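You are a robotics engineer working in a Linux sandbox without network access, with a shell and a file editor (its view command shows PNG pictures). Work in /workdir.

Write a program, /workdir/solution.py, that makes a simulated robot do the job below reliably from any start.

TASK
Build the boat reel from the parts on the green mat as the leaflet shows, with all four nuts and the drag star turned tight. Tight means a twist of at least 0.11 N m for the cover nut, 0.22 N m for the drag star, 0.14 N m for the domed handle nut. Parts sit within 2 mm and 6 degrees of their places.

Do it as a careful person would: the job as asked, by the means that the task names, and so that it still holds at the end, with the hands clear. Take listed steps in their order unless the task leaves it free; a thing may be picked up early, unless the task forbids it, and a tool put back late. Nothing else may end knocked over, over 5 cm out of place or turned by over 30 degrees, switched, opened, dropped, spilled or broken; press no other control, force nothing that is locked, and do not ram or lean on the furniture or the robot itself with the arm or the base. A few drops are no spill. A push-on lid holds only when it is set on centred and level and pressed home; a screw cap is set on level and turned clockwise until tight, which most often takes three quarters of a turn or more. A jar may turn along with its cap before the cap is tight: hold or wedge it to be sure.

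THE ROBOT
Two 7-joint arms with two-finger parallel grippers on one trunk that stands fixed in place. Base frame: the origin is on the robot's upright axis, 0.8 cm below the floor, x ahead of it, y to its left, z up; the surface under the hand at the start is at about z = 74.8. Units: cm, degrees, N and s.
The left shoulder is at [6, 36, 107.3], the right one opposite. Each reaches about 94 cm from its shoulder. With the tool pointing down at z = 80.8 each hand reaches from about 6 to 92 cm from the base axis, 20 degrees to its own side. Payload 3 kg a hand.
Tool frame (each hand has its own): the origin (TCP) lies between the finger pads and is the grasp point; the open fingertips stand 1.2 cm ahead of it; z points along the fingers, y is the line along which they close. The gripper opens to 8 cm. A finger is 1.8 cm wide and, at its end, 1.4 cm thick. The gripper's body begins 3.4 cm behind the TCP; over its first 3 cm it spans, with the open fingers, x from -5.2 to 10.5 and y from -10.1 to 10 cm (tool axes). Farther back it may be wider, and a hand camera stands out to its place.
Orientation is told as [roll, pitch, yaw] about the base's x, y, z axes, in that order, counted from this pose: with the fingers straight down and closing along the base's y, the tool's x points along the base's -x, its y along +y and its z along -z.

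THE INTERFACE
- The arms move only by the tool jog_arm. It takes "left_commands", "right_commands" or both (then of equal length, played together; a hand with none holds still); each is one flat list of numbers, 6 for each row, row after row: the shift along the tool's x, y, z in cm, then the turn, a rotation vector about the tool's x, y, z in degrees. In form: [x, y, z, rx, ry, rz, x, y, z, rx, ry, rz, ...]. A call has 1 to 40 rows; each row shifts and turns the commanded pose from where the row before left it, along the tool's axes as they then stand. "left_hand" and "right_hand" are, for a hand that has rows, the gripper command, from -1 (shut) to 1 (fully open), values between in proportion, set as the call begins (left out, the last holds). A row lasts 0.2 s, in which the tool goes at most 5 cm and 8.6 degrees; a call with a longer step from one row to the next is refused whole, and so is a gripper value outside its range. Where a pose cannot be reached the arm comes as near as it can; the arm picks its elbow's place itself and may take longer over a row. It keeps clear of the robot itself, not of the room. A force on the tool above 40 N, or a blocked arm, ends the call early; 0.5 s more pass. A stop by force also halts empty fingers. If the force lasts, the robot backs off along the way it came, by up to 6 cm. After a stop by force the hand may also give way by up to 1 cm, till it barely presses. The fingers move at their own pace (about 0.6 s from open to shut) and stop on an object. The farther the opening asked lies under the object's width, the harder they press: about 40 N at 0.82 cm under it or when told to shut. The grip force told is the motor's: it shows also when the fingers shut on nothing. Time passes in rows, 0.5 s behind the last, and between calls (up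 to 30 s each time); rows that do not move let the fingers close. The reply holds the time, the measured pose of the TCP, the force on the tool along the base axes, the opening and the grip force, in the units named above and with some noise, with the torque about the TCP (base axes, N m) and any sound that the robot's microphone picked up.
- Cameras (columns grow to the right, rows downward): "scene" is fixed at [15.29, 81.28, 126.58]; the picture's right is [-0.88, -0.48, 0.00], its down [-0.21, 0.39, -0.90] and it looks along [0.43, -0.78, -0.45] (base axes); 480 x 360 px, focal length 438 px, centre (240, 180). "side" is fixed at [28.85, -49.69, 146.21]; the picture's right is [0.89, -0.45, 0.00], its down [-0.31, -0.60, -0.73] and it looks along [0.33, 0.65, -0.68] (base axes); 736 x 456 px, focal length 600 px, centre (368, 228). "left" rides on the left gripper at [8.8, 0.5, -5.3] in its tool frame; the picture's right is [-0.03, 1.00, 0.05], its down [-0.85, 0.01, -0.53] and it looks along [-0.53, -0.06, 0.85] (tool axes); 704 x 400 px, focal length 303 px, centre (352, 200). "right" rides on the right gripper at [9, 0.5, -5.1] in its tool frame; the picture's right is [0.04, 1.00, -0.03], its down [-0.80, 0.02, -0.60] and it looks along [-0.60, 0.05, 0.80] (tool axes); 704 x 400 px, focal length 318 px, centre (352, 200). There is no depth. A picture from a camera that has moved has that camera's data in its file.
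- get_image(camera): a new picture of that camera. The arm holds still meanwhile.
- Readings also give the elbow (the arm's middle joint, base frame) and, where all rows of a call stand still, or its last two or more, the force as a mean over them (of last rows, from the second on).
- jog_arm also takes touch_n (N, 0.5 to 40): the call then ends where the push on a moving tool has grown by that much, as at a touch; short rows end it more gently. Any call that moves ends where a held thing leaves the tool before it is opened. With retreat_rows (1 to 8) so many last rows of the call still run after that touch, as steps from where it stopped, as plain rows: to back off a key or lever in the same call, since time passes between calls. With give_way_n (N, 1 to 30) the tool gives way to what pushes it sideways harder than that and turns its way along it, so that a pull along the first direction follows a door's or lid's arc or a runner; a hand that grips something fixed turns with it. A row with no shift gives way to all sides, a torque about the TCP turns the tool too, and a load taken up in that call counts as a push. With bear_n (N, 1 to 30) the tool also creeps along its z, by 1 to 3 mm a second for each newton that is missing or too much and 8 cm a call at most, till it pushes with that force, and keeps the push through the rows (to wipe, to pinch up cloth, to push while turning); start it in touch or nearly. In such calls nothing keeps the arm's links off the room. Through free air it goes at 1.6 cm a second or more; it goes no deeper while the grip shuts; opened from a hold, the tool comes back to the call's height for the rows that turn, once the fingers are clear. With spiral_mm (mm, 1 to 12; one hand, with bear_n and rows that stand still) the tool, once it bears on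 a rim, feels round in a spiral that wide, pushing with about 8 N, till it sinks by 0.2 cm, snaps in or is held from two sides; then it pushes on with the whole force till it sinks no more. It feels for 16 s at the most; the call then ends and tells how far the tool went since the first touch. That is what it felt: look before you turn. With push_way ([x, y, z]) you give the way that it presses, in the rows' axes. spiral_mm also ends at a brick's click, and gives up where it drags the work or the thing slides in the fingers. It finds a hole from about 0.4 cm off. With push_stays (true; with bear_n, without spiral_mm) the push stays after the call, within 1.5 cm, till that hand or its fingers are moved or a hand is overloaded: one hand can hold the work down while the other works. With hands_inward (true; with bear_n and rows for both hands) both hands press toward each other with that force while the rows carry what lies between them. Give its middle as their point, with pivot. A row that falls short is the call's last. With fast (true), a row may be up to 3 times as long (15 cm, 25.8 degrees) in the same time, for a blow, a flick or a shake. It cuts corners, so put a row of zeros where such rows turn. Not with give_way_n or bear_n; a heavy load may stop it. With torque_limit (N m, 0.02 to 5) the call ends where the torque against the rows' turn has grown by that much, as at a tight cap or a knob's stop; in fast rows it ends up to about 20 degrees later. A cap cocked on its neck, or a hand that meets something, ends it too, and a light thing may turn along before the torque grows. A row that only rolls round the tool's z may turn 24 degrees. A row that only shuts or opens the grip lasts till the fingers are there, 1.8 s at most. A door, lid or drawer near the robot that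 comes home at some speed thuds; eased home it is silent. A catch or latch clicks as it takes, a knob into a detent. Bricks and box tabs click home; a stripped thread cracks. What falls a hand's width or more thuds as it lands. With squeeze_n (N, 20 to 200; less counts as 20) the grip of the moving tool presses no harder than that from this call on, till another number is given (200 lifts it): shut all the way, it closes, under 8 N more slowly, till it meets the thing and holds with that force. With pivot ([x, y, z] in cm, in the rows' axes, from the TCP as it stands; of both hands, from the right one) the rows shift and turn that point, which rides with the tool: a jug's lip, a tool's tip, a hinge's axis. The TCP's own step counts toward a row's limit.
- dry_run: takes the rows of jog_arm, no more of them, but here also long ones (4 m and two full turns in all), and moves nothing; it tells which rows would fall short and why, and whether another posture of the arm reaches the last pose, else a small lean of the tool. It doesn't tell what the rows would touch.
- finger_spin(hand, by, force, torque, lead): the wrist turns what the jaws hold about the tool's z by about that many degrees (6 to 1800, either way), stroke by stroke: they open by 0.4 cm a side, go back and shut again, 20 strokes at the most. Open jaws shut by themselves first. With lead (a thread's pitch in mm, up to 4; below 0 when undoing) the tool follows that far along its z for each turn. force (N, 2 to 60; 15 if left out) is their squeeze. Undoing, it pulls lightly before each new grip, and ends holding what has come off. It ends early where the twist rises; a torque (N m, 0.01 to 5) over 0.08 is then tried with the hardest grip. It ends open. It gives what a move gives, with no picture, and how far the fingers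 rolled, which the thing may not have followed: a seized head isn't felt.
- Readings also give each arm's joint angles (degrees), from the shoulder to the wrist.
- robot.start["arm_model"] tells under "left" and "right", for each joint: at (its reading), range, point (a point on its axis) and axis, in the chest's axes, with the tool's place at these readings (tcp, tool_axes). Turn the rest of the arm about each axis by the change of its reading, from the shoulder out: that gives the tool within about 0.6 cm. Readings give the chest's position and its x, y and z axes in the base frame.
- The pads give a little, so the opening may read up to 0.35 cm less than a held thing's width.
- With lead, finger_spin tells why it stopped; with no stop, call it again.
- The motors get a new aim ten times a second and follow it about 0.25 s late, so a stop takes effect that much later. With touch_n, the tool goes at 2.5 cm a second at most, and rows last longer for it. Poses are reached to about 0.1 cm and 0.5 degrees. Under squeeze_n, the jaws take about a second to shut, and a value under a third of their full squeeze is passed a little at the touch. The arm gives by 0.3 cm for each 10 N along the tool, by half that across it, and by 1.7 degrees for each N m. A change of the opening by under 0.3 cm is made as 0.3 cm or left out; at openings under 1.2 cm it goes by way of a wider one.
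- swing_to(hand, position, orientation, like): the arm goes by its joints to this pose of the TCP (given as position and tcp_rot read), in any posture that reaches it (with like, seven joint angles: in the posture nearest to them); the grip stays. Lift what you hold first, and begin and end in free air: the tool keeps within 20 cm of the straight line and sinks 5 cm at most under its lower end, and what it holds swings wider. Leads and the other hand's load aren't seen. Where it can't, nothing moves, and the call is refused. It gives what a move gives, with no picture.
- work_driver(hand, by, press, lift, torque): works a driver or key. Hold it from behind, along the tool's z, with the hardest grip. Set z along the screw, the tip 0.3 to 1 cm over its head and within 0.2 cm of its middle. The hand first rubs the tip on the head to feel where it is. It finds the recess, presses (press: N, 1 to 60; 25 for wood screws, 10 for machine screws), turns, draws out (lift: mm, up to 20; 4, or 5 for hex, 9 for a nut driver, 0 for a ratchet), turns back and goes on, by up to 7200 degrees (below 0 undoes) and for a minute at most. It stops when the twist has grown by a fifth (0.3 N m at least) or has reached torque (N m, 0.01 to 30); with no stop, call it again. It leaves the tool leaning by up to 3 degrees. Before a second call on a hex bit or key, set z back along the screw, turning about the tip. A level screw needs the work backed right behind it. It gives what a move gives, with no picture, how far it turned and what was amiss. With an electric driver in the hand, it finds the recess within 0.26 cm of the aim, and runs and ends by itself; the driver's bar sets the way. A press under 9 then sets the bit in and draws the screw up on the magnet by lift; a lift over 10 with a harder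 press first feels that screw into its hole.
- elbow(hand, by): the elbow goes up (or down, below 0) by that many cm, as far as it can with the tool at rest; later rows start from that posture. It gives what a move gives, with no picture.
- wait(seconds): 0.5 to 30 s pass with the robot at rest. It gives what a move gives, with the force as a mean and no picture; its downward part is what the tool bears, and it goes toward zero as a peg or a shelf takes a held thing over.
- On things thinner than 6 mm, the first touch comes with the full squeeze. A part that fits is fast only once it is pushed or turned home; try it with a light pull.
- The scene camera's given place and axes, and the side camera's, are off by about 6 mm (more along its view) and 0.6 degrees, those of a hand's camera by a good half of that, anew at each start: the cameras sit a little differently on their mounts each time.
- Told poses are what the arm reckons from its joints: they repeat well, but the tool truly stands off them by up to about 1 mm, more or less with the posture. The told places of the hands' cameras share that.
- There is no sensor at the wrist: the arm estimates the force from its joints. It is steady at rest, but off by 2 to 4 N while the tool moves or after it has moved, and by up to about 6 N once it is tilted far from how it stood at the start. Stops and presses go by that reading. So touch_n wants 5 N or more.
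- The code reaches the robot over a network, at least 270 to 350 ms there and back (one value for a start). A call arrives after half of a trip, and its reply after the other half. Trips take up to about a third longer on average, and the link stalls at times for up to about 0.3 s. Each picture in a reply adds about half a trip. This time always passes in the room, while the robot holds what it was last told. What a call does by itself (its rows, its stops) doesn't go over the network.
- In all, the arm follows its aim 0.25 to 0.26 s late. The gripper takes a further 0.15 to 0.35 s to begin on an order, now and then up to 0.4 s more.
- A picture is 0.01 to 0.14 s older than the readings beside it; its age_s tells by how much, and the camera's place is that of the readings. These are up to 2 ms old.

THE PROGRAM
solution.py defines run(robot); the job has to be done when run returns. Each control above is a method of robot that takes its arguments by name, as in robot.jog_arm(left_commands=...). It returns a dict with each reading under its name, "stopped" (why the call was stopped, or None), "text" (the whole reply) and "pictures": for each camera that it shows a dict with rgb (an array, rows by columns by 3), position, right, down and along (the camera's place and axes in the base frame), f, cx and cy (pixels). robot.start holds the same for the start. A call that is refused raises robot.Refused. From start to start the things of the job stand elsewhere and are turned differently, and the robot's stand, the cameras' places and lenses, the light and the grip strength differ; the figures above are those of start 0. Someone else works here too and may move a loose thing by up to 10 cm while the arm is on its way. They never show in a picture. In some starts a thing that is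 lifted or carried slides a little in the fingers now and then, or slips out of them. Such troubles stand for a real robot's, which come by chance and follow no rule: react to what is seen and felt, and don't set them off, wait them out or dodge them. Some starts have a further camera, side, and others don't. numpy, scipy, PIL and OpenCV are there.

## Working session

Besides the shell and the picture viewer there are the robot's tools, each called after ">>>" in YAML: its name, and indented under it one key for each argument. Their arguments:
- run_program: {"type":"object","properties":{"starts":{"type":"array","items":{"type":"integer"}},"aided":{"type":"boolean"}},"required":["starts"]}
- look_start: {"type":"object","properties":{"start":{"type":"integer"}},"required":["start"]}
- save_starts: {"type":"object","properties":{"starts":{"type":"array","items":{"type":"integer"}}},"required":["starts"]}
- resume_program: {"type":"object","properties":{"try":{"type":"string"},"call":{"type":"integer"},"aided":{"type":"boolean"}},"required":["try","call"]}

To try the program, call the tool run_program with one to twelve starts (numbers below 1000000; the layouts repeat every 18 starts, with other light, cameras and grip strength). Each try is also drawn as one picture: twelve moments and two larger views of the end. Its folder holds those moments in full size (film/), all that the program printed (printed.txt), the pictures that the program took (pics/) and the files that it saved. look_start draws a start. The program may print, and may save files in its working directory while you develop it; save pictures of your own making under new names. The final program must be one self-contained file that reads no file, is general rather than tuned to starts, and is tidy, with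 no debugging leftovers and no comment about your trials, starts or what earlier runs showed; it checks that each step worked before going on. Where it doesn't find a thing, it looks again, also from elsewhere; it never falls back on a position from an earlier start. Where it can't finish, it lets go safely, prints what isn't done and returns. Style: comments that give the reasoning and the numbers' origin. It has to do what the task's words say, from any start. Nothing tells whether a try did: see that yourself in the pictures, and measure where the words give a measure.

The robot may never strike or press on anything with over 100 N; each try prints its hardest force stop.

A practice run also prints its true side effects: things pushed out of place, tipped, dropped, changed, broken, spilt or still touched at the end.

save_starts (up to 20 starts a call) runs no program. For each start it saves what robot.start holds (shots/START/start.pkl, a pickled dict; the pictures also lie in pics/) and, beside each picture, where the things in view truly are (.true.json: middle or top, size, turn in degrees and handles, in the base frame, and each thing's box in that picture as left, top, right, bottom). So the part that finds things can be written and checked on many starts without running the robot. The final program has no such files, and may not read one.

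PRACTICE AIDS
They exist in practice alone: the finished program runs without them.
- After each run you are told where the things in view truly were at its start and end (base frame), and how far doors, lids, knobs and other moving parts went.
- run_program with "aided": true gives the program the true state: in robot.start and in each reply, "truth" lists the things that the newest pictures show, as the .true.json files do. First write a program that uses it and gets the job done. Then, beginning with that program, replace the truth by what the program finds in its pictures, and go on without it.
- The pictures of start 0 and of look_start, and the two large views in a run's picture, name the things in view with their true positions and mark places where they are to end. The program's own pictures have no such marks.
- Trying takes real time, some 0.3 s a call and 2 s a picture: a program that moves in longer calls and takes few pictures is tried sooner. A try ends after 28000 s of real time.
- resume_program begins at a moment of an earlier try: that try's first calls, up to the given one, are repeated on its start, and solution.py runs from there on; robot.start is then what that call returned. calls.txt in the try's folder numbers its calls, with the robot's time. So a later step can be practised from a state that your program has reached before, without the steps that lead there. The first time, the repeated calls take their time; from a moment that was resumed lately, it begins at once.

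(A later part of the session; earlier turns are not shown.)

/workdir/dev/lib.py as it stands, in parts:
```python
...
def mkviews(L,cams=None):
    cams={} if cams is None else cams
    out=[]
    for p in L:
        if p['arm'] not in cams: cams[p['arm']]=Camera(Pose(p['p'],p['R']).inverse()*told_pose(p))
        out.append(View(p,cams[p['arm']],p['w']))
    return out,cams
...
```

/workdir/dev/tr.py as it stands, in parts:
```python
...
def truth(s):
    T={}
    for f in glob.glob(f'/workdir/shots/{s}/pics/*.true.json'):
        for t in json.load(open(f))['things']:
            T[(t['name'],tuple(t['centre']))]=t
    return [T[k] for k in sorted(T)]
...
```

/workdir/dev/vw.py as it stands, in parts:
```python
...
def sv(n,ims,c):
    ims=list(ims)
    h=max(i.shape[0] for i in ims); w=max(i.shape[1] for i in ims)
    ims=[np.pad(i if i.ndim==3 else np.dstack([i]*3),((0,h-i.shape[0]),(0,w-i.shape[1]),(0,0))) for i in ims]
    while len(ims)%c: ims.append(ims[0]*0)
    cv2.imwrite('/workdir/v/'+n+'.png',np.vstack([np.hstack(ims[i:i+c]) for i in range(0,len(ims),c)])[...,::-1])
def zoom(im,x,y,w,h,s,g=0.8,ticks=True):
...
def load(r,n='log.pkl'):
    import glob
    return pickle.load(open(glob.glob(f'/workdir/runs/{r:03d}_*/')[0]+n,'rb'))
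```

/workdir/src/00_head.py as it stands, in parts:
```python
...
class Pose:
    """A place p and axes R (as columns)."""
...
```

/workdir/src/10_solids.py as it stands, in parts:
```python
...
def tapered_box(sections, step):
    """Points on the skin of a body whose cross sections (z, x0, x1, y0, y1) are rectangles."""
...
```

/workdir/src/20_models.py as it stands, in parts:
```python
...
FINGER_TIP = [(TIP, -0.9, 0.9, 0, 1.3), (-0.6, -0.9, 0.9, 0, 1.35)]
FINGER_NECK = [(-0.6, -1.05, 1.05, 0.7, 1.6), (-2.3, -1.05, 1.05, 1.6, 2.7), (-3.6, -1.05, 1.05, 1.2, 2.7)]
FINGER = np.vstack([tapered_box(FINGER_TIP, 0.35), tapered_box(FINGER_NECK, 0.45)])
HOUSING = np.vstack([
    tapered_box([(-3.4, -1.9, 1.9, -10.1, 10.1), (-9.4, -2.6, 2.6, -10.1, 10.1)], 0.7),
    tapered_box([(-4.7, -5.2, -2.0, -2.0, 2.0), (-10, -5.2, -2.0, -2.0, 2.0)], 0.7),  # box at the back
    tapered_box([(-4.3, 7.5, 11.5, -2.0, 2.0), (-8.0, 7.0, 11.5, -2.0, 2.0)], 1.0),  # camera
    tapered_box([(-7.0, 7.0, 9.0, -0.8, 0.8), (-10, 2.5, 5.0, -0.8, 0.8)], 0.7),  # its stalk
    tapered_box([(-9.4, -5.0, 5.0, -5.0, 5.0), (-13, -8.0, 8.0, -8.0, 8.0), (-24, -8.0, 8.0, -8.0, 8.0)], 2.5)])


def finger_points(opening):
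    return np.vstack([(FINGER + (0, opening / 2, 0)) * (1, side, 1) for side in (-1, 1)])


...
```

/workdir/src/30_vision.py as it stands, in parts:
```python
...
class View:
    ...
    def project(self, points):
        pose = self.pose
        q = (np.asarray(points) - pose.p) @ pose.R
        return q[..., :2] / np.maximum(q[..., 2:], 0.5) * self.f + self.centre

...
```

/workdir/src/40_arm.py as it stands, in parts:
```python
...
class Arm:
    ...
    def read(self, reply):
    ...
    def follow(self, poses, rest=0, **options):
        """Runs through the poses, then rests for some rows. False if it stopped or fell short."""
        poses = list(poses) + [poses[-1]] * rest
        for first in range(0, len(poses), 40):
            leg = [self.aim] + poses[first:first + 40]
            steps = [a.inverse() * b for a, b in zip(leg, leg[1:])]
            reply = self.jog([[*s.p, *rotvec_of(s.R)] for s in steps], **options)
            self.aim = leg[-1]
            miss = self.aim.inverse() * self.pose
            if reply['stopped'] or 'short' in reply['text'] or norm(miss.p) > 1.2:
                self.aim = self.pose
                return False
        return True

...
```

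```bash
cd /workdir && cat dev/b.sh dev/hooks.py dev/e4.py dev/lib.py dev/vw.py dev/tr.py
```

```text
#!/bin/bash
cd /workdir; cat src/*.py dev/hooks.py "${@/#/dev/}" > solution.py; python3 -m py_compile solution.py; date

# ======== development hooks ========
import pickle,time,os,sys,traceback
np.set_printoptions(suppress=True,precision=2,linewidth=200)
LOG=[]; TRUTH={}; NCALL=[0]; VERBOSE=[False]; TAG=['']
STD=('time_s','left_','right_','chest','left joints','right joints','taken')
def extra(r): return [l for l in r['text'].split('\n') if not l.startswith(STD)]
class Spy:
    def __init__(s,robot): s._r=robot; s.start=robot.start; s.Refused=robot.Refused; s.note(robot.start)
    def note(s,r):
        if r.get('truth'):
            TRUTH['now']=r['truth']
    def __getattr__(s,n):
        def f(**k):
            NCALL[0]+=1
            r=getattr(s._r,n)(**k); s.note(r); s.last=r
            a=k.get('hand') or ('left' if 'left_commands' in k else 'right' if 'right_commands' in k else None)
            if a and n!='dry_run' and (VERBOSE[0] or extra(r)):
                o={x:y for x,y in k.items() if 'commands' not in x and x!='hand'}
                print(f'  [{NCALL[0]}]',n if n!='jog_arm' else '',a[0],{x:(round(y,2) if isinstance(y,float) else y) for x,y in o.items()} or '',r[a+'_position'],r[a+'_tcp_rot'],'F',r[a+'_force'],'T',r[a+'_ft_torque'],'w',r[a+'_gripper_width'],r[a+'_grip_force'],' | '.join(extra(r)).replace("the force on the tool changed by as much as was asked; the commanded pose now lies on the row's line, as far along as the tool got",'TOUCH'))
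            return r
        return f
_look=Arm.look
def look(self):
    p=dict(self.picture()); v=View(p,self.camera,self.opening); v.id=len(LOG)
    p.update(arm=self.name,p=v.tool.p,R=v.tool.R,w=self.opening,tag=TAG[0],call=NCALL[0],truth=TRUTH.get('now'),by=[f.name for f in traceback.extract_stack()[-4:-1]])
    p['rgb']=cv2.imencode('.png',p['rgb'])[1]; LOG.append(p)
    return v
Arm.look=look
def true(name): return [t for t in TRUTH.get('now',[]) if name in t['name']]
def state(B):
    return dict(arms={a.name:dict(mount=(a.camera.told_mount.p,a.camera.told_mount.R),error=a.camera.error.copy(),frame=a.frame and (a.frame.pose.p,a.frame.pose.R,a.frame.scale),
        more={k:v for k,v in vars(a.camera).items() if k not in('told_mount','error') and isinstance(v,(float,np.ndarray))}) for a in B.arms},active=B.active and B.active.name)
def dump(B,**more):
    pickle.dump(LOG,open('log.pkl','wb')); pickle.dump(dict(state(B),**more),open('state.pkl','wb'))
def restore(B,S):
    for a in B.arms:
        d=S['arms'][a.name]; a.camera.told_mount=Pose(*d['mount']); a.camera.error=d['error']; vars(a.camera).update(d.get('more',{}))
        if d['frame']: a.frame=Body(FRAME,Pose(*d['frame'][:2]),d['frame'][2])
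        if a.name==S['active']: B.active=a; B.frame=a.frame
def loadstate(n,f='state.pkl'):
    import glob
    return pickle.load(open(glob.glob(f'/workdir/runs/{n:03d}_*/')[0]+f,'rb'))
def run(robot):
    robot=Spy(robot); B=Bench(robot); L,R=B.arms; t=time.time()
    try:
        B.locate_frame(); print(B.frame.pose.p,B.frame.pose.yaw,B.frame.scale,time.time()-t)
        for a in (L,R):
            TAG[0]='cal'; B.use(a); print(a.name,a.camera.error,a.frame.pose.p,a.frame.pose.yaw,a.frame.scale,time.time()-t,NCALL)
        TAG[0]='hand'
        B.travel(R,Pose([52,-22,100],tool_axes(90,-50)))
        B.travel(L,Pose([52,8,98],tool_axes(0)))
        for yaw in (0,-45,-90,-180,90):
            L.go(Pose([52,8,98],tool_axes(yaw))); L.lift_elbow()
            R.go(B.aim_camera(R,L.aim.p+[0,0,4],26,tool_axes(90,-48))); R.lift_elbow(); R.look(); LOG[-1]['other']=(L.pose.p,L.pose.R,L.opening)
            if yaw==0:
                R.shift([-2,0,0]); R.look(); LOG[-1]['other']=(L.pose.p,L.pose.R,L.opening); L.grip(2)
        print(time.time()-t,NCALL)
    finally: dump(B)
import glob,sys
for f in sorted(glob.glob('/workdir/src/*.py')): exec(compile(open(f).read(),f,'exec'))
from vw import sv,zoom,load
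def mkviews(L,cams=None):
    cams={} if cams is None else cams
    out=[]
    for p in L:
        if p['arm'] not in cams: cams[p['arm']]=Camera(Pose(p['p'],p['R']).inverse()*told_pose(p))
        out.append(View(p,cams[p['arm']],p['w']))
    return out,cams
def draw(view,bodies,size=500,pad=12,g=0.8,others=()):
    rows=[(b,b.edges(view,[o for o in bodies if o is not b]+list(others))) for b in bodies]
    uv=np.vstack([view.trace(b,r)[0] for b,r in rows])
    if not len(uv): return np.zeros((size,size,3),'u1')
    lo,hi=uv.min(0)-pad,uv.max(0)+pad; w=int(max(hi-lo)); c=((lo+hi-w)/2).astype(int); s=size/w
    im=zoom(view.rgb,c[0],c[1],w,w,s,g,False)
    for q in (uv-c+.5)*s-.5: cv2.circle(im,tuple(np.rint(q*4).astype(int)),5,(255,0,60),-1,cv2.LINE_AA,2)
    return im
def adjust_shape(scene, spread, reaches=(3,2.5,2,1.5,1.5,1.5)):
    spread = np.asarray(spread, float); x=np.zeros(len(spread))
    def allrows(v,b): return np.vstack([e for s in b.shape for e in s.edges(b.local(v.pose.p))])
    for reach in reaches:
        found=[]
        for v,b,others in scene(x):
            rows=allrows(v,b); P=b.point(rows[:,:3]); m=v.shows(P)
            for o in (b,*others): m&=~o.hides(P,v.pose.p)
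            uv,n=v.trace(b,rows[m]); found.append((m,n,*v.nearest_edges(uv,n,rows[m,6],reach),rows))
        def across(y):
            o=[]
            for (v,b,_),f in zip(scene(y),found):
                r=allrows(v,b); r=r if len(r)==len(f[0]) else f[4]
                o.append((v.project(b.point(r[f[0],:3]))*f[1]).sum(1))
            return np.concatenate(o)
        here=across(x); J=np.array([(across(x+1e-5*e)-here)/1e-5 for e in np.eye(len(x))]).T
        off=np.concatenate([f[2] for f in found]); st=np.concatenate([f[3] for f in found]); step=np.zeros(len(x))
        for width in np.geomspace(reach,max(.4,reach/5),6):
            w=st/(1+((off-J@step)/width)**2)**2/.25; N=J.T@(J*w[:,None])+np.diag(spread**-2.)
            step=np.linalg.solve(N,J.T@(w*off)-x/spread**2)
        x=x+step
    return x,np.linalg.inv(N)
def measure(name,fn,D,p,yaw,s,views,sp=.1,freez=1e-4):
    K=list(D)
    def body(x): return Body(fn({k:D[k]+v for k,v in zip(K,x[4:])}),Pose(np.array(p)+x[:3],about_z(yaw+x[3])),s)
    b=body(np.zeros(4+len(K))); views=[v for v in views if len(b.edges(v))>15]
    x,C=adjust_shape(lambda x:(lambda b:[(v,b,()) for v in views])(body(x)),[1,1,freez,3]+[2 if k.startswith('a_') else sp for k in K])
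    b=body(x); print(name,len(views),b.pose.p,round(b.pose.yaw,2),'match %.2f'%match(b,views),{k:round(float(D[k]+v),3) for k,v in zip(K,x[4:])})
    views.sort(key=lambda v:-len(b.edges(v))/norm(v.pose.p-b.pose.p)**2)
    return b,views
import pickle,numpy as np,cv2
np.set_printoptions(suppress=True,precision=3,linewidth=200)
def sv(n,ims,c):
    ims=list(ims)
    h=max(i.shape[0] for i in ims); w=max(i.shape[1] for i in ims)
    ims=[np.pad(i if i.ndim==3 else np.dstack([i]*3),((0,h-i.shape[0]),(0,w-i.shape[1]),(0,0))) for i in ims]
    while len(ims)%c: ims.append(ims[0]*0)
    cv2.imwrite('/workdir/v/'+n+'.png',np.vstack([np.hstack(ims[i:i+c]) for i in range(0,len(ims),c)])[...,::-1])
def zoom(im,x,y,w,h,s,g=0.8,ticks=True):
    im=np.pad(im,((400,400),(400,400),(0,0)))[400+y:400+y+h,400+x:400+x+w]
    o=cv2.resize((255*(im/255.)**g).astype('u1'),None,fx=s,fy=s,interpolation=cv2.INTER_CUBIC)
    if ticks:
        for u in range((x+19)//20*20,x+w,20):
            X=int((u-x+.5)*s); cv2.line(o,(X,0),(X,6),(255,255,0),1); cv2.putText(o,str(u),(X-12,18),0,.4,(255,255,0),1)
        for v in range((y+19)//20*20,y+h,20):
            Y=int((v-y+.5)*s); cv2.line(o,(0,Y),(6,Y),(255,255,0),1); cv2.putText(o,str(v),(8,Y+4),0,.4,(255,255,0),1)
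    return o
def load(r,n='log.pkl'):
    import glob
    return pickle.load(open(glob.glob(f'/workdir/runs/{r:03d}_*/')[0]+n,'rb'))
import json,glob,sys,pickle,numpy as np
def truth(s):
    T={}
    for f in glob.glob(f'/workdir/shots/{s}/pics/*.true.json'):
        for t in json.load(open(f))['things']:
            T[(t['name'],tuple(t['centre']))]=t
    return [T[k] for k in sorted(T)]
def start(s): return pickle.load(open(f'/workdir/shots/{s}/start.pkl','rb'))
```

```bash
cd /workdir && python3 - <<'E'
import re
s=open('dev/vw.py').read()
s=s[:s.index('def load')]+'''def load(r,n='log.pkl'):
    import glob
    L=pickle.load(open(glob.glob(f'/workdir/runs/{r:03d}_*/')[0]+n,'rb'))
    if n=='log.pkl':
        for p in L:
            if p['rgb'].ndim<3: p['rgb']=cv2.imdecode(p['rgb'],1)
    return L
'''
open('dev/vw.py','w').write(s)
E
sed -i "s/'short' in reply\['text'\]/'out of reach' in reply['text']/" src/40_arm.py
cd dev && python3 - <<'E'
from lib import *
L=load(6); H=[p for p in L if p['tag']=='hand']
sv('h',[p['rgb'] for p in H],2)
for p in H: print(p['position'],p['other'][0],p['other'][2])
E
```

```text
[ 51.25 -16.66 109.59] [51.99  7.99 97.91] 7.99
[ 49.24 -16.66 109.61] [51.99  7.99 97.91] 7.99
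[ 51.25 -16.66 109.62] [51.98  7.99 97.94] 2.01
[ 51.24 -16.67 109.62] [52.03  8.02 97.84] 2.01
[ 51.24 -16.67 109.62] [51.97  8.06 97.86] 2.01
[ 51.24 -16.67 109.62] [51.95  8.05 97.84] 2.01
```

View /workdir/v/h.png

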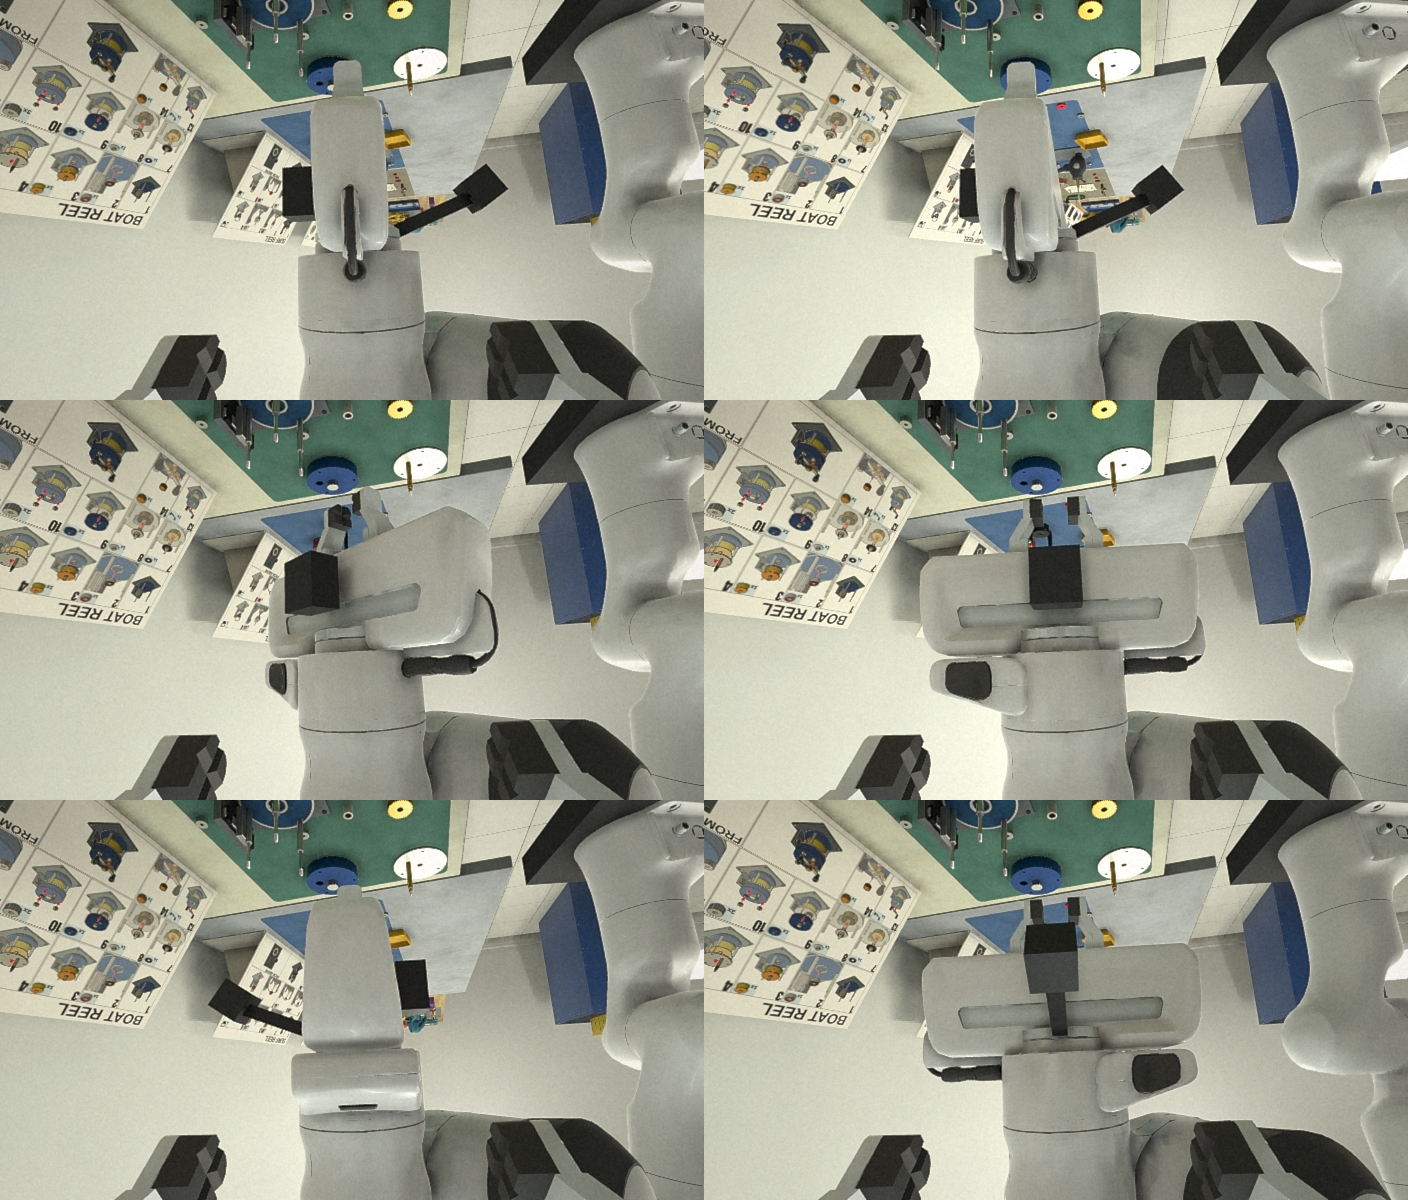

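```bash
cd /workdir/dev && cat > hand.py <<'E'
from lib import *
L=load(6); H=[p for p in L if p['tag']=='hand']; S=load(6,'state.pkl')
V,c=mkviews(H); c['right'].error=S['arms']['right']['error']
def boxes(w):
    B=[[(-3.7,-1.6,1.6,-9.8,9.8),(-4.5,-1.9,1.9,-10.1,10.1),(-9.4,-2.6,2.6,-10.1,10.1)],
       [(-5.0,-5.2,-2.0,-1.7,1.7),(-8.4,-5.2,-2.0,-1.7,1.7)],
       [(-4.4,7.7,11.5,-1.0,2.0),(-8.0,7.7,11.5,-1,2)]]
    for s in(-1,1):
        for P in (FINGER_TIP,FINGER_NECK): B.append([(z,a,b,s*(w/2+c),s*(w/2+d)) for z,a,b,c,d in P])
    return B
ims=[]
for v,p in zip(V,H):
    T=Pose(*p['other'][:2]); s=2.2; im=zoom(v.rgb,200,40,320,240,s,.7,False)
    def P(q): return tuple(np.rint((v.project(T(q))-(200,40)+.5)*s).astype(int))
    for b in boxes(p['other'][2]):
        R=[[(x0,y0,z),(x1,y0,z),(x1,y1,z),(x0,y1,z)] for z,x0,x1,y0,y1 in b]
        for r in R:
            for i in range(4): cv2.line(im,P(r[i]),P(r[i-1]),(255,0,0),1)
        for r,q in zip(R,R[1:]):
            for i in range(4): cv2.line(im,P(r[i]),P(q[i]),(255,0,0),1)
    ims.append(im)
sv('h',[ims[i] for i in (0,3,4,5)],2)
E
python3 hand.py
```

```text
(no output)
```

View /workdir/v/h.png

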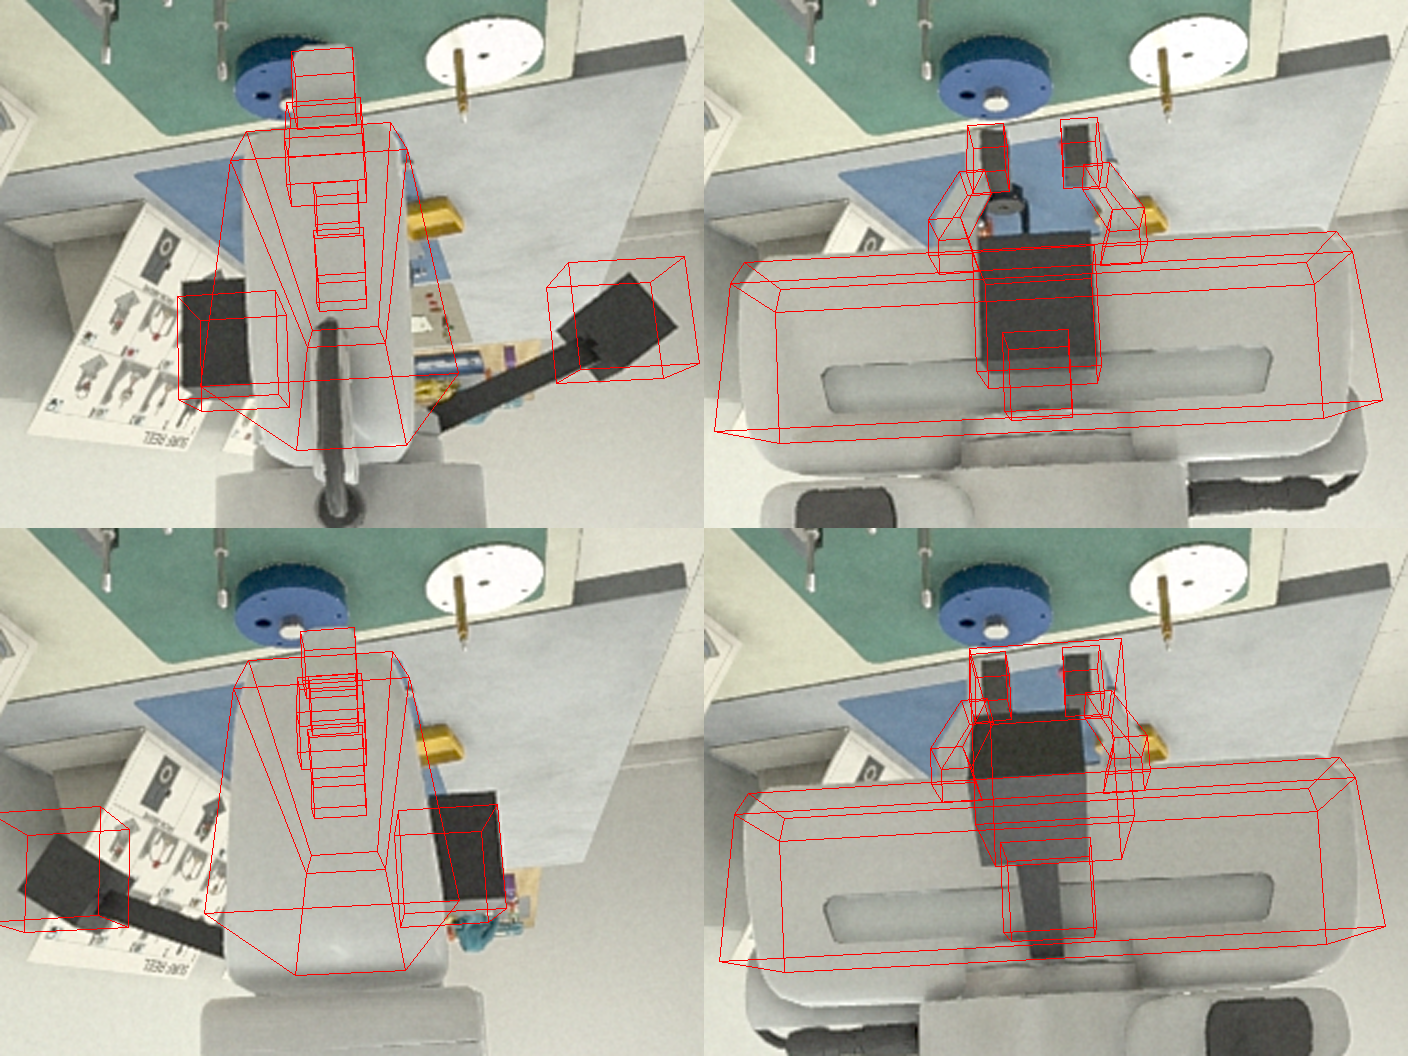

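```bash
cd /workdir && python3 - <<'E'
s=open('src/20_models.py').read()
a=s.index('HOUSING = np.vstack(['); b=s.index('def finger_points')
s=s[:a]+'''HOUSING = np.vstack([
    tapered_box([(-3.4, -1.5, 1.5, -9.9, 9.9), (-4.3, -1.85, 1.85, -10.2, 10.2), (-12.6, -2.0, 2.0, -10.4, 10.4)], 0.7),
    tapered_box([(-4.3, -1.9, 1.9, -3.0, 3.0), (-9.4, -3.1, 3.1, -3.0, 3.0)], 0.7),  # it thickens toward the wrist
    tapered_box([(-4.5, -5.2, -2.0, -1.6, 1.6), (-8.2, -5.2, -2.0, -1.6, 1.6)], 0.7),  # box at the back
    tapered_box([(-4.4, 7.7, 11.4, -1.6, 1.6), (-8.0, 7.7, 11.4, -1.6, 1.6)], 1.0),  # camera
    tapered_box([(-6.5, 7.0, 9.0, -0.5, 0.5), (-9.4, 2.5, 5.0, -0.5, 0.5)], 0.7),  # its stalk
    tapered_box([(-10.5, -4.6, 4.6, -8.5, 8.5), (-16, -4.6, 4.6, -8.5, 8.5), (-17, -6, 6, -6, 6), (-27, -6, 6, -6, 6)], 2.5)])


'''+s[b:]
open('src/20_models.py','w').write(s)
E
cd dev && python3 - <<'E'
from lib import *
from tr import *
import pickle
F=pickle.load(open('frames.pkl','rb'))
print(type(F),F[0]); print(len(HOUSING),len(FINGER))
for s in range(18):
    f=F[s]; p=np.array(f[0][:2] if hasattr(f[0],'__len__') else f[:2])
    d=lambda q:'%2.0f/%2.0f'%(np.hypot(q[0]-6,q[1]-36),np.hypot(q[0]-6,q[1]+36))
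    T=[t for t in truth(s)]
    names=['bearing','spool','bridge','ratchet','pinion','drive gear','carbon','pressure','gear cover','cover nut','sleeve','drag star','twin','domed']
    print(s,'F',d(p),' '.join(n[:3]+':'+','.join(d(t['centre']) for t in T if n in t['name']) for n in names))
E
```

```text
<class 'dict'> (array([63.01 , 14.733, 74.896]), 10.924565093957721)
2320 322
0 F 61/76 bea:77/89 spo:61/92 bri:36/77 rat:85/76 pin:46/66 dri:43/69 car:79/68 pre:66/61 gea:58/99 cov:58/51,50/74,59/63 sle:73/90 dra:49/60 twi:52/82 dom:68/51
1 F 70/78 bea:74/91 spo:85/80 bri:45/77 rat:94/84 pin:54/64 dri:50/59 car:90/76 pre:82/61 gea:61/96 cov:65/63,77/63,73/68 sle:79/88 dra:59/63 twi:63/84 dom:75/77
2 F 64/71 bea:59/47 spo:79/70 bri:38/74 rat:85/69 pin:48/77 dri:51/69 car:79/61 pre:50/68 gea:61/86 cov:41/64,55/57,76/83 sle:93/70 dra:65/51 twi:53/62 dom:69/47
3 F 67/66 bea:56/75 spo:58/64 bri:43/69 rat:90/62 pin:58/72 dri:65/39 car:85/54 pre:68/75 gea:65/82 cov:67/46,76/47,60/56 sle:65/53 dra:79/69 twi:58/49 dom:74/42
4 F 58/79 bea:72/88 spo:74/81 bri:34/83 rat:80/80 pin:55/64 dri:40/72 car:75/73 pre:43/65 gea:50/91 cov:54/84,62/70,68/91 sle:48/76 dra:51/68 twi:52/57 dom:64/59
5 F 58/69 bea:41/58 spo:77/71 bri:31/74 rat:83/69 pin:67/42 dri:55/42 car:77/62 pre:66/47 gea:50/80 cov:44/50,63/79,90/72 sle:41/78 dra:48/51 twi:57/58 dom:58/50
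6 F 80/71 bea:70/46 spo:96/71 bri:60/73 rat:100/68 pin:68/68 dri:80/51 car:92/61 pre:81/50 gea:86/90 cov:72/63,82/65,85/83 sle:82/42 dra:61/59 twi:72/59 dom:83/46
7 F 68/70 bea:60/61 spo:79/66 bri:46/75 rat:88/68 pin:47/64 dri:52/65 car:85/60 pre:73/83 gea:65/93 cov:56/48,56/53,60/78 sle:73/86 dra:55/71 twi:70/43 dom:81/81
8 F 72/76 bea:53/58 spo:89/80 bri:49/86 rat:97/81 pin:74/56 dri:68/51 car:92/73 pre:49/68 gea:68/91 cov:48/70,80/55,86/88 sle:73/64 dra:83/91 twi:62/58 dom:60/63
9 F 74/61 bea:73/51 spo:90/62 bri:48/69 rat:97/62 pin:63/52 dri:49/61 car:92/55 pre:66/59 gea:74/79 cov:60/42,59/44,72/42 sle:81/70 dra:85/42 twi:88/74 dom:68/43
10 F 61/70 bea:58/82 spo:77/68 bri:42/84 rat:83/66 pin:38/70 dri:67/67 car:77/58 pre:63/40 gea:60/94 cov:50/49,61/48,55/63 sle:71/81 dra:57/55 twi:52/74 dom:85/75
11 F 60/84 bea:69/96 spo:73/86 bri:41/89 rat:80/85 pin:61/75 dri:60/96 car:74/78 pre:59/62 gea:64/109 cov:47/65,64/58,53/93 sle:43/69 dra:66/70 twi:48/74 dom:47/81
12 F 63/78 bea:71/96 spo:76/89 bri:44/81 rat:84/77 pin:67/55 dri:41/67 car:78/70 pre:62/55 gea:58/94 cov:49/74,60/63,94/80 sle:85/88 dra:58/69 twi:51/64 dom:67/65
13 F 73/83 bea:47/69 spo:86/86 bri:52/80 rat:93/87 pin:68/69 dri:59/62 car:88/79 pre:101/88 gea:65/96 cov:59/74,84/64,74/72 sle:72/73 dra:63/71 twi:74/94 dom:78/61
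14 F 61/68 bea:66/78 spo:74/69 bri:34/76 rat:82/71 pin:70/82 dri:51/70 car:79/64 pre:75/81 gea:57/83 cov:70/41,56/51,58/57 sle:60/76 dra:63/50 twi:51/58 dom:60/42
15 F 81/80 bea:76/59 spo:96/82 bri:50/73 rat:103/83 pin:61/84 dri:73/73 car:98/75 pre:79/65 gea:71/94 cov:63/59,79/56,85/66 sle:71/83 dra:62/76 twi:69/66 dom:77/71
16 F 67/71 bea:62/56 spo:75/59 bri:48/77 rat:82/56 pin:50/58 dri:54/69 car:76/49 pre:80/80 gea:71/93 cov:64/40,67/60,64/84 sle:70/40 dra:55/61 twi:60/46 dom:59/57
17 F 72/70 bea:73/47 spo:61/56 bri:50/71 rat:96/72 pin:79/66 dri:58/66 car:91/65 pre:67/77 gea:66/84 cov:51/55,67/50,75/86 sle:88/77 dra:73/57 twi:80/47 dom:78/56
```

```bash
cd /workdir/dev && cat m1.py && cat e3.py && python3 - <<'E'
from lib import *
from tr import *
for r in (2,4,5):
    try:
        L=load(r); print(r,len(L),[(i,p['arm'][0],p.get('tag')) for i,p in enumerate(L)])
    except Exception as e: print(r,e)
for t in truth(4): print(t['name'],t['centre'],t['size'],t.get('yaw'),t.get('foot_top_z'))
E
```

```text
from lib import *
import time
V4,cams=mkviews(load(5)); V,_=mkviews(load(4)[:13],cams); cam=cams['left']
e0=np.array([-0.07,-0.077,0.439,0.032,0.563,-0.321]); cam.error=e0.copy()
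s=0.945
D=dict(cup_r=1.45,cup_b=1.15,cup_z=2.64,rim_r=5.15,rim_b=4.85,rim_z=2.35,pr=4.3,pa=115,sh=7.55,r1=.45,r2=.25,tip=11.5,x0=-5.95,x1=7.9,y=6.15,pz=.5,w0=6.12,w1=7.17,wy=3.75,wz=6.1)
def frame(d):
    S=[Rod(d['cup_r'],2.2,d['cup_z'],'TH',bores=[(0,0,d['cup_b'])]),Rod(d['rim_r'],2.2,d['rim_z'],'TH',bores=[(0,0,d['rim_b'])]),Rod(5.0,.5,2.2),
       Block((d['x0'],-d['y'],0),(d['x1'],d['y'],d['pz']),'t'),Block((d['w0'],-d['wy'],0),(d['w1'],d['wy'],d['wz']),'t'),Block((4.55,-1.2,2),(6.2,1.2,7.1)),Block((5.3,-3.3,3),(6.2,3.3,5.7))]
    for a in (0,d['pa'],-d['pa']):
        S+=[Rod(d['r1'],2.2,d['sh'],'Ts',heading(a)*d['pr']),Rod(d['r2'],d['sh'],d['tip'],'st',heading(a)*d['pr'])]
    return S
K=list(D)
def body(x): return Body(frame({k:D[k]+v for k,v in zip(K,x[9:])}),Pose([61.43+x[6],20.877+x[7],73.13],about_z(11.4+x[8])),s)
def scene(x):
    cam.error=e0+x[:6]; b=body(x)
    return [(v,b,()) for v in V[:12]]
t=time.time()
x,C=adjust_shape(scene,[.3]*3+[.5]*3+[1,1,3]+[2 if k=='pa' else .1 for k in K],(3,2,1.5,1.5,1.5)); scene(x); print(time.time()-t)
print(cam.error,x[6:9],np.sqrt(np.diag(C))[:9]); print({k:round(float(D[k]+v),3) for k,v in zip(K,x[9:])})
b=body(x); print([round(match(b,[v]),2) for v in V])
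A=V+[v for v in V4[2:20]]; ims=[]
def near(p,d=24): return [v for v in A if norm(v.pose.p-p)<d]
def go(name,fn,D,p,yaw=0,d=24,**k):
    p=np.array([*p,73.13]); b,vs=measure(name,fn,D,p,yaw,s,near(p,d),**k); ims.extend(draw(v,[b],330,6) for v in vs[:2])
ring=lambda d:[Rod(d['r'],0,d['h'],'TsH',bores=[(0,0,d['b'])])]
go('gear',ring,dict(r=1.7,h=1,b=.47),(44.8,25.2))
go('sleeve',ring,dict(r=.74,h=1.7,b=.55),(52.2,24.9))
go('pinion',ring,dict(r=.72,h=1.5,b=.42),(53.2,6.9))
go('nut',ring,dict(r=.8,h=1.2,b=.25),(59.3,29.0))
go('dome',lambda d:[Rod(d['r'],0,d['h'],'ts')],dict(r=.95,h=1.1),(55.5,-4.7))
go('plate',lambda d:[Rod(d['R'],0,d['t'],'T'),Rod(d['r'],d['t'],d['h'],'tH',bores=[(0,0,d['b'])])],dict(R=1.5,t=.2,r=.72,h=.9,b=.55),(44.2,17.1))
def holes(d): return [(*(heading(a)[:2]*d['pr']),d['hr']) for a in (0,d['a_'],-d['a_'])]
go('cover',lambda d:[Rod(d['R'],0,d['h'],'tsh',bores=holes(d)+[(d['dx'],d['dy'],d['dr'])]),Rod(d['kr'],d['h'],d['kh'],'Ts')],dict(R=5.13,h=2.5,pr=4.3,hr=.28,a_=115,dx=-2.4,dy=0,dr=.8,kr=1.0,kh=3.78),(56.1,40.5),183)
go('bridge',lambda d:[Rod(d['R'],0,d['h'],'TH',bores=holes(d)+[(0,0,d['cr'])]),Rod(d['r1'],d['h'],d['h1'],'st',(d['dx'],d['dy'])),Rod(.38,d['h1'],6.3,'',(d['dx'],d['dy'])),Rod(d['r3'],6.3,d['h3'],'st',(d['dx'],d['dy']))],dict(R=5.12,h=.35,pr=4.3,hr=.28,a_=115,dx=-2.4,dy=0,cr=.5,r1=.45,h1=5.6,r3=.25,h3=7.35),(39.7,40.1),157,d=20)
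sv('a',ims,6)
import pickle
def run(robot):
    L = Arm(robot,'left'); Rr=Arm(robot,'right')
    log=[]
    def mount(A):
        pic = robot.start['pictures'][A.name]
        A.cam = A.R.T @ (pic['position']-A.p); A.CR = A.R.T @ np.array([pic['right'],pic['down'],pic['along']]).T
    mount(L); mount(Rr)
    def err(A,tag): print(tag,A.r['time_s'],np.round(A.p-A.cp,2),np.round(Rot.from_matrix(A.R@A.cR.T).as_rotvec(degrees=True),2),A.F,A.T,A.w,A.gf,extra(A.r))
    def snap(A,tag):
        A.take(robot.wait(seconds=0.5))
        p=A.snap()['pictures'][A.name]; p=dict(p); p.update(tag=tag,arm=A.name,p=A.p,R=A.R,q=A.q,w=A.w,r=A.r); log.append(p)
    def look(A,P,d,yaw,tilt,tag):
        R=down(yaw)@Rot.from_euler('y',tilt,degrees=True).as_matrix(); al=R@A.CR[:,2]
        r=A.move(np.array(P)-al*d-R@A.cam,R); snap(A,tag)
    r=robot.dry_run(left_commands=[-30,0,0,0,0,0,-10,0,0,0,0,0,-10,0,0,0,0,0,0,0,0,0,0,-150]); print(r)
    L.move([48,33,85],down(0),hand=-1); err(L,'move')
    for i in range(4): L.take(robot.wait(seconds=0.5)); err(L,'wait')
    for d in ([.1,0,0],[0,.1,0],[-.03,0,0],[0,-.03,0],[0,0,.05],[1,0,0],[0,-1,0],[0,0,-3],[0,0,-4]):
        L.move(L.cp+d); err(L,str(d)); L.take(robot.wait(seconds=0.5)); err(L,'   wait')
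    snap(L,'self')
    L.move([49,32,75.5]); snap(L,'self')
    r=L.jog([[0,0,.1,0,0,0]]*25,touch_n=5); err(L,'touch'); print(r['stopped'],r.keys()); L.take(robot.wait(seconds=0.5)); err(L,'   wait')
    r=L.jog([[0,0,-.5,0,0,0]]); err(L,'up.5'); L.take(robot.wait(seconds=0.5)); err(L,'   wait')
    r=L.jog([[0,0,.5,0,0,0]]*4,touch_n=5); err(L,'touch'); L.take(robot.wait(seconds=0.5)); err(L,'   wait')
    r=L.jog([[0,0,-.5,0,0,0]]); err(L,'up.5'); L.take(robot.wait(seconds=0.5)); err(L,'   wait')
    r=L.jog([[0,0,0,0,0,0]]*10,bear_n=10); err(L,'bear'); L.take(robot.wait(seconds=0.5)); err(L,'   wait')
    r=L.jog([[0,0,-.5,0,0,0]]); err(L,'up.5'); L.take(robot.wait(seconds=0.5)); err(L,'   wait')
    for i in range(8):
        r=L.jog([[0,0,.1,0,0,0]]+[[0]*6]*3); err(L,'dn.1')
    r=L.jog([[0,0,-2,0,0,0]]); L.take(robot.wait(seconds=0.5)); L.sync()
    L.move([50,30,95],down(0),hand=1)
    for yaw,tilt,d in ((0,0,17),(60,0,17),(0,25,17),(-70,0,17),(-140,0,17)):
        look(L,[56.1,40.5,76],d,yaw,tilt,'cover')
    L.move([50,35,92],down(-90))
    for yaw,tilt,d in ((-90,0,17),(-160,0,17),(-90,15,17),(-20,25,16),(60,15,16)):
        look(L,[39.7,40.1,78],d,yaw,tilt,'bridge')
    L.move([45,25,90],down(0))
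    for P in ([47,25,74],[47,16,74],[49,4,75],[54,-2,75]):
        for yaw,tilt,d in ((0,28,14),(0,-5,14)):
            look(L,P,d,yaw,tilt,'parts')
    L.move([48,5,92],down(0))
    L.move([48,20,105],down(0))
    Rr.move([60,-10,95],down(0))
    for P,yaw,tilt,d in (([73,-1,75],0,-15,14),([73,-1,75],20,-25,15)):
        look(Rr,P,d,yaw,tilt,'board')
    Rr.move([55,-20,100],down(0))
    L.move([55,8,95],rpy_to_R([-45,0,0])@Rot.from_euler('z',90,degrees=True).as_matrix())
    look(Rr,[55,8,95],17,90,-10,'fingers')
    for g in (-0.5,-1):
        L.move(L.cp,hand=g); snap(Rr,'fingers'); snap(L,'self'); err(L,'grip')
    L.move(L.cp,hand=0); snap(Rr,'fingers'); snap(L,'self')
    pickle.dump(log,open('log.pkl','wb'))
2 [Errno 2] No such file or directory: '/workdir/runs/002_start4/log.pkl'
4 41 [(0, 'l', 'frame'), (1, 'l', 'frame'), (2, 'l', 'frame'), (3, 'l', 'frame'), (4, 'l', 'frame'), (5, 'l', 'frame'), (6, 'l', 'frame'), (7, 'l', 'frame'), (8, 'l', 'frame'), (9, 'l', 'frame'), (10, 'l', 'frame'), (11, 'l', 'frame'), (12, 'l', 'frame'), (13, 'l', 'cover'), (14, 'l', 'cover'), (15, 'l', 'cover'), (16, 'l', 'cover'), (17, 'l', 'bridge'), (18, 'l', 'bridge'), (19, 'l', 'bridge'), (20, 'l', 'bridge'), (21, 'l', 'bridge'), (22, 'l', 'parts'), (23, 'l', 'parts'), (24, 'l', 'parts'), (25, 'l', 'parts'), (26, 'l', 'parts'), (27, 'l', 'parts'), (28, 'l', 'parts'), (29, 'l', 'parts'), (30, 'r', 'board'), (31, 'r', 'board'), (32, 'r', 'board'), (33, 'r', 'board'), (34, 'r', 'fingers'), (35, 'r', 'fingers'), (36, 'l', 'self'), (37, 'r', 'fingers'), (38, 'l', 'self'), (39, 'r', 'fingers'), (40, 'l', 'self')]
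5 29 [(0, 'l', 'self'), (1, 'l', 'self'), (2, 'l', 'cover'), (3, 'l', 'cover'), (4, 'l', 'cover'), (5, 'l', 'cover'), (6, 'l', 'cover'), (7, 'l', 'bridge'), (8, 'l', 'bridge'), (9, 'l', 'bridge'), (10, 'l', 'bridge'), (11, 'l', 'bridge'), (12, 'l', 'parts'), (13, 'l', 'parts'), (14, 'l', 'parts'), (15, 'l', 'parts'), (16, 'l', 'parts'), (17, 'l', 'parts'), (18, 'l', 'parts'), (19, 'l', 'parts'), (20, 'r', 'board'), (21, 'r', 'board'), (22, 'r', 'fingers'), (23, 'r', 'fingers'), (24, 'l', 'self'), (25, 'r', 'fingers'), (26, 'l', 'self'), (27, 'r', 'fingers'), (28, 'l', 'self')]
boat reel spool [74.3, 7.8, 76.8] [6.6, 6.6, 6.9] -77.0 [73.3, 80.2]
brass drive gear [44.8, 25.2, 73.6] [3.3, 3.3, 0.9] -78.0 [73.1, 74.1]
carbon drag disc [70.3, -2.0, 75.1] [3.0, 3.0, 0.2] 113.0 [75.0, 75.2]
cover nut [59.3, 29.0, 73.7] [1.6, 1.6, 1.1] -78.0 [73.1, 74.3]
cover nut [60.9, 7.4, 73.7] [1.6, 1.6, 1.1] 147.0 [73.1, 74.3]
cover nut [73.5, 24.9, 73.7] [1.6, 1.6, 1.1] -91.0 [73.1, 74.3]
dark ratchet wheel [77.5, -0.3, 75.2] [2.6, 2.6, 0.4] -79.0 [75.0, 75.4]
domed handle nut [55.5, -4.7, 73.8] [1.8, 1.8, 1.4] 80.0 [73.1, 74.5]
drag star [52.2, 14.3, 73.6] [4.7, 4.9, 0.9] -93.0 [73.1, 74.1]
gear bridge [39.7, 40.1, 76.6] [9.7, 9.7, 7.0] 67.0 [73.1, 80.1]
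gear cover [56.1, 40.5, 74.9] [9.7, 9.7, 3.6] 93.0 [73.1, 76.7]
pinion gear [53.2, 6.9, 73.9] [1.5, 1.5, 1.4] -139.0 [73.2, 74.6]
pressure plate [44.2, 17.1, 73.6] [2.8, 2.8, 0.8] -40.0 [73.1, 74.0]
red sealed bearing [75.6, 18.2, 73.6] [2.1, 2.1, 0.9] -35.0 [73.1, 74.1]
twin grip handle [47.1, 3.4, 74.6] [10.5, 1.8, 2.8] 2.0 [73.1, 76.0]
white spacer sleeve [52.2, 24.9, 73.9] [1.4, 1.4, 1.6] 104.0 [73.2, 74.7]
```

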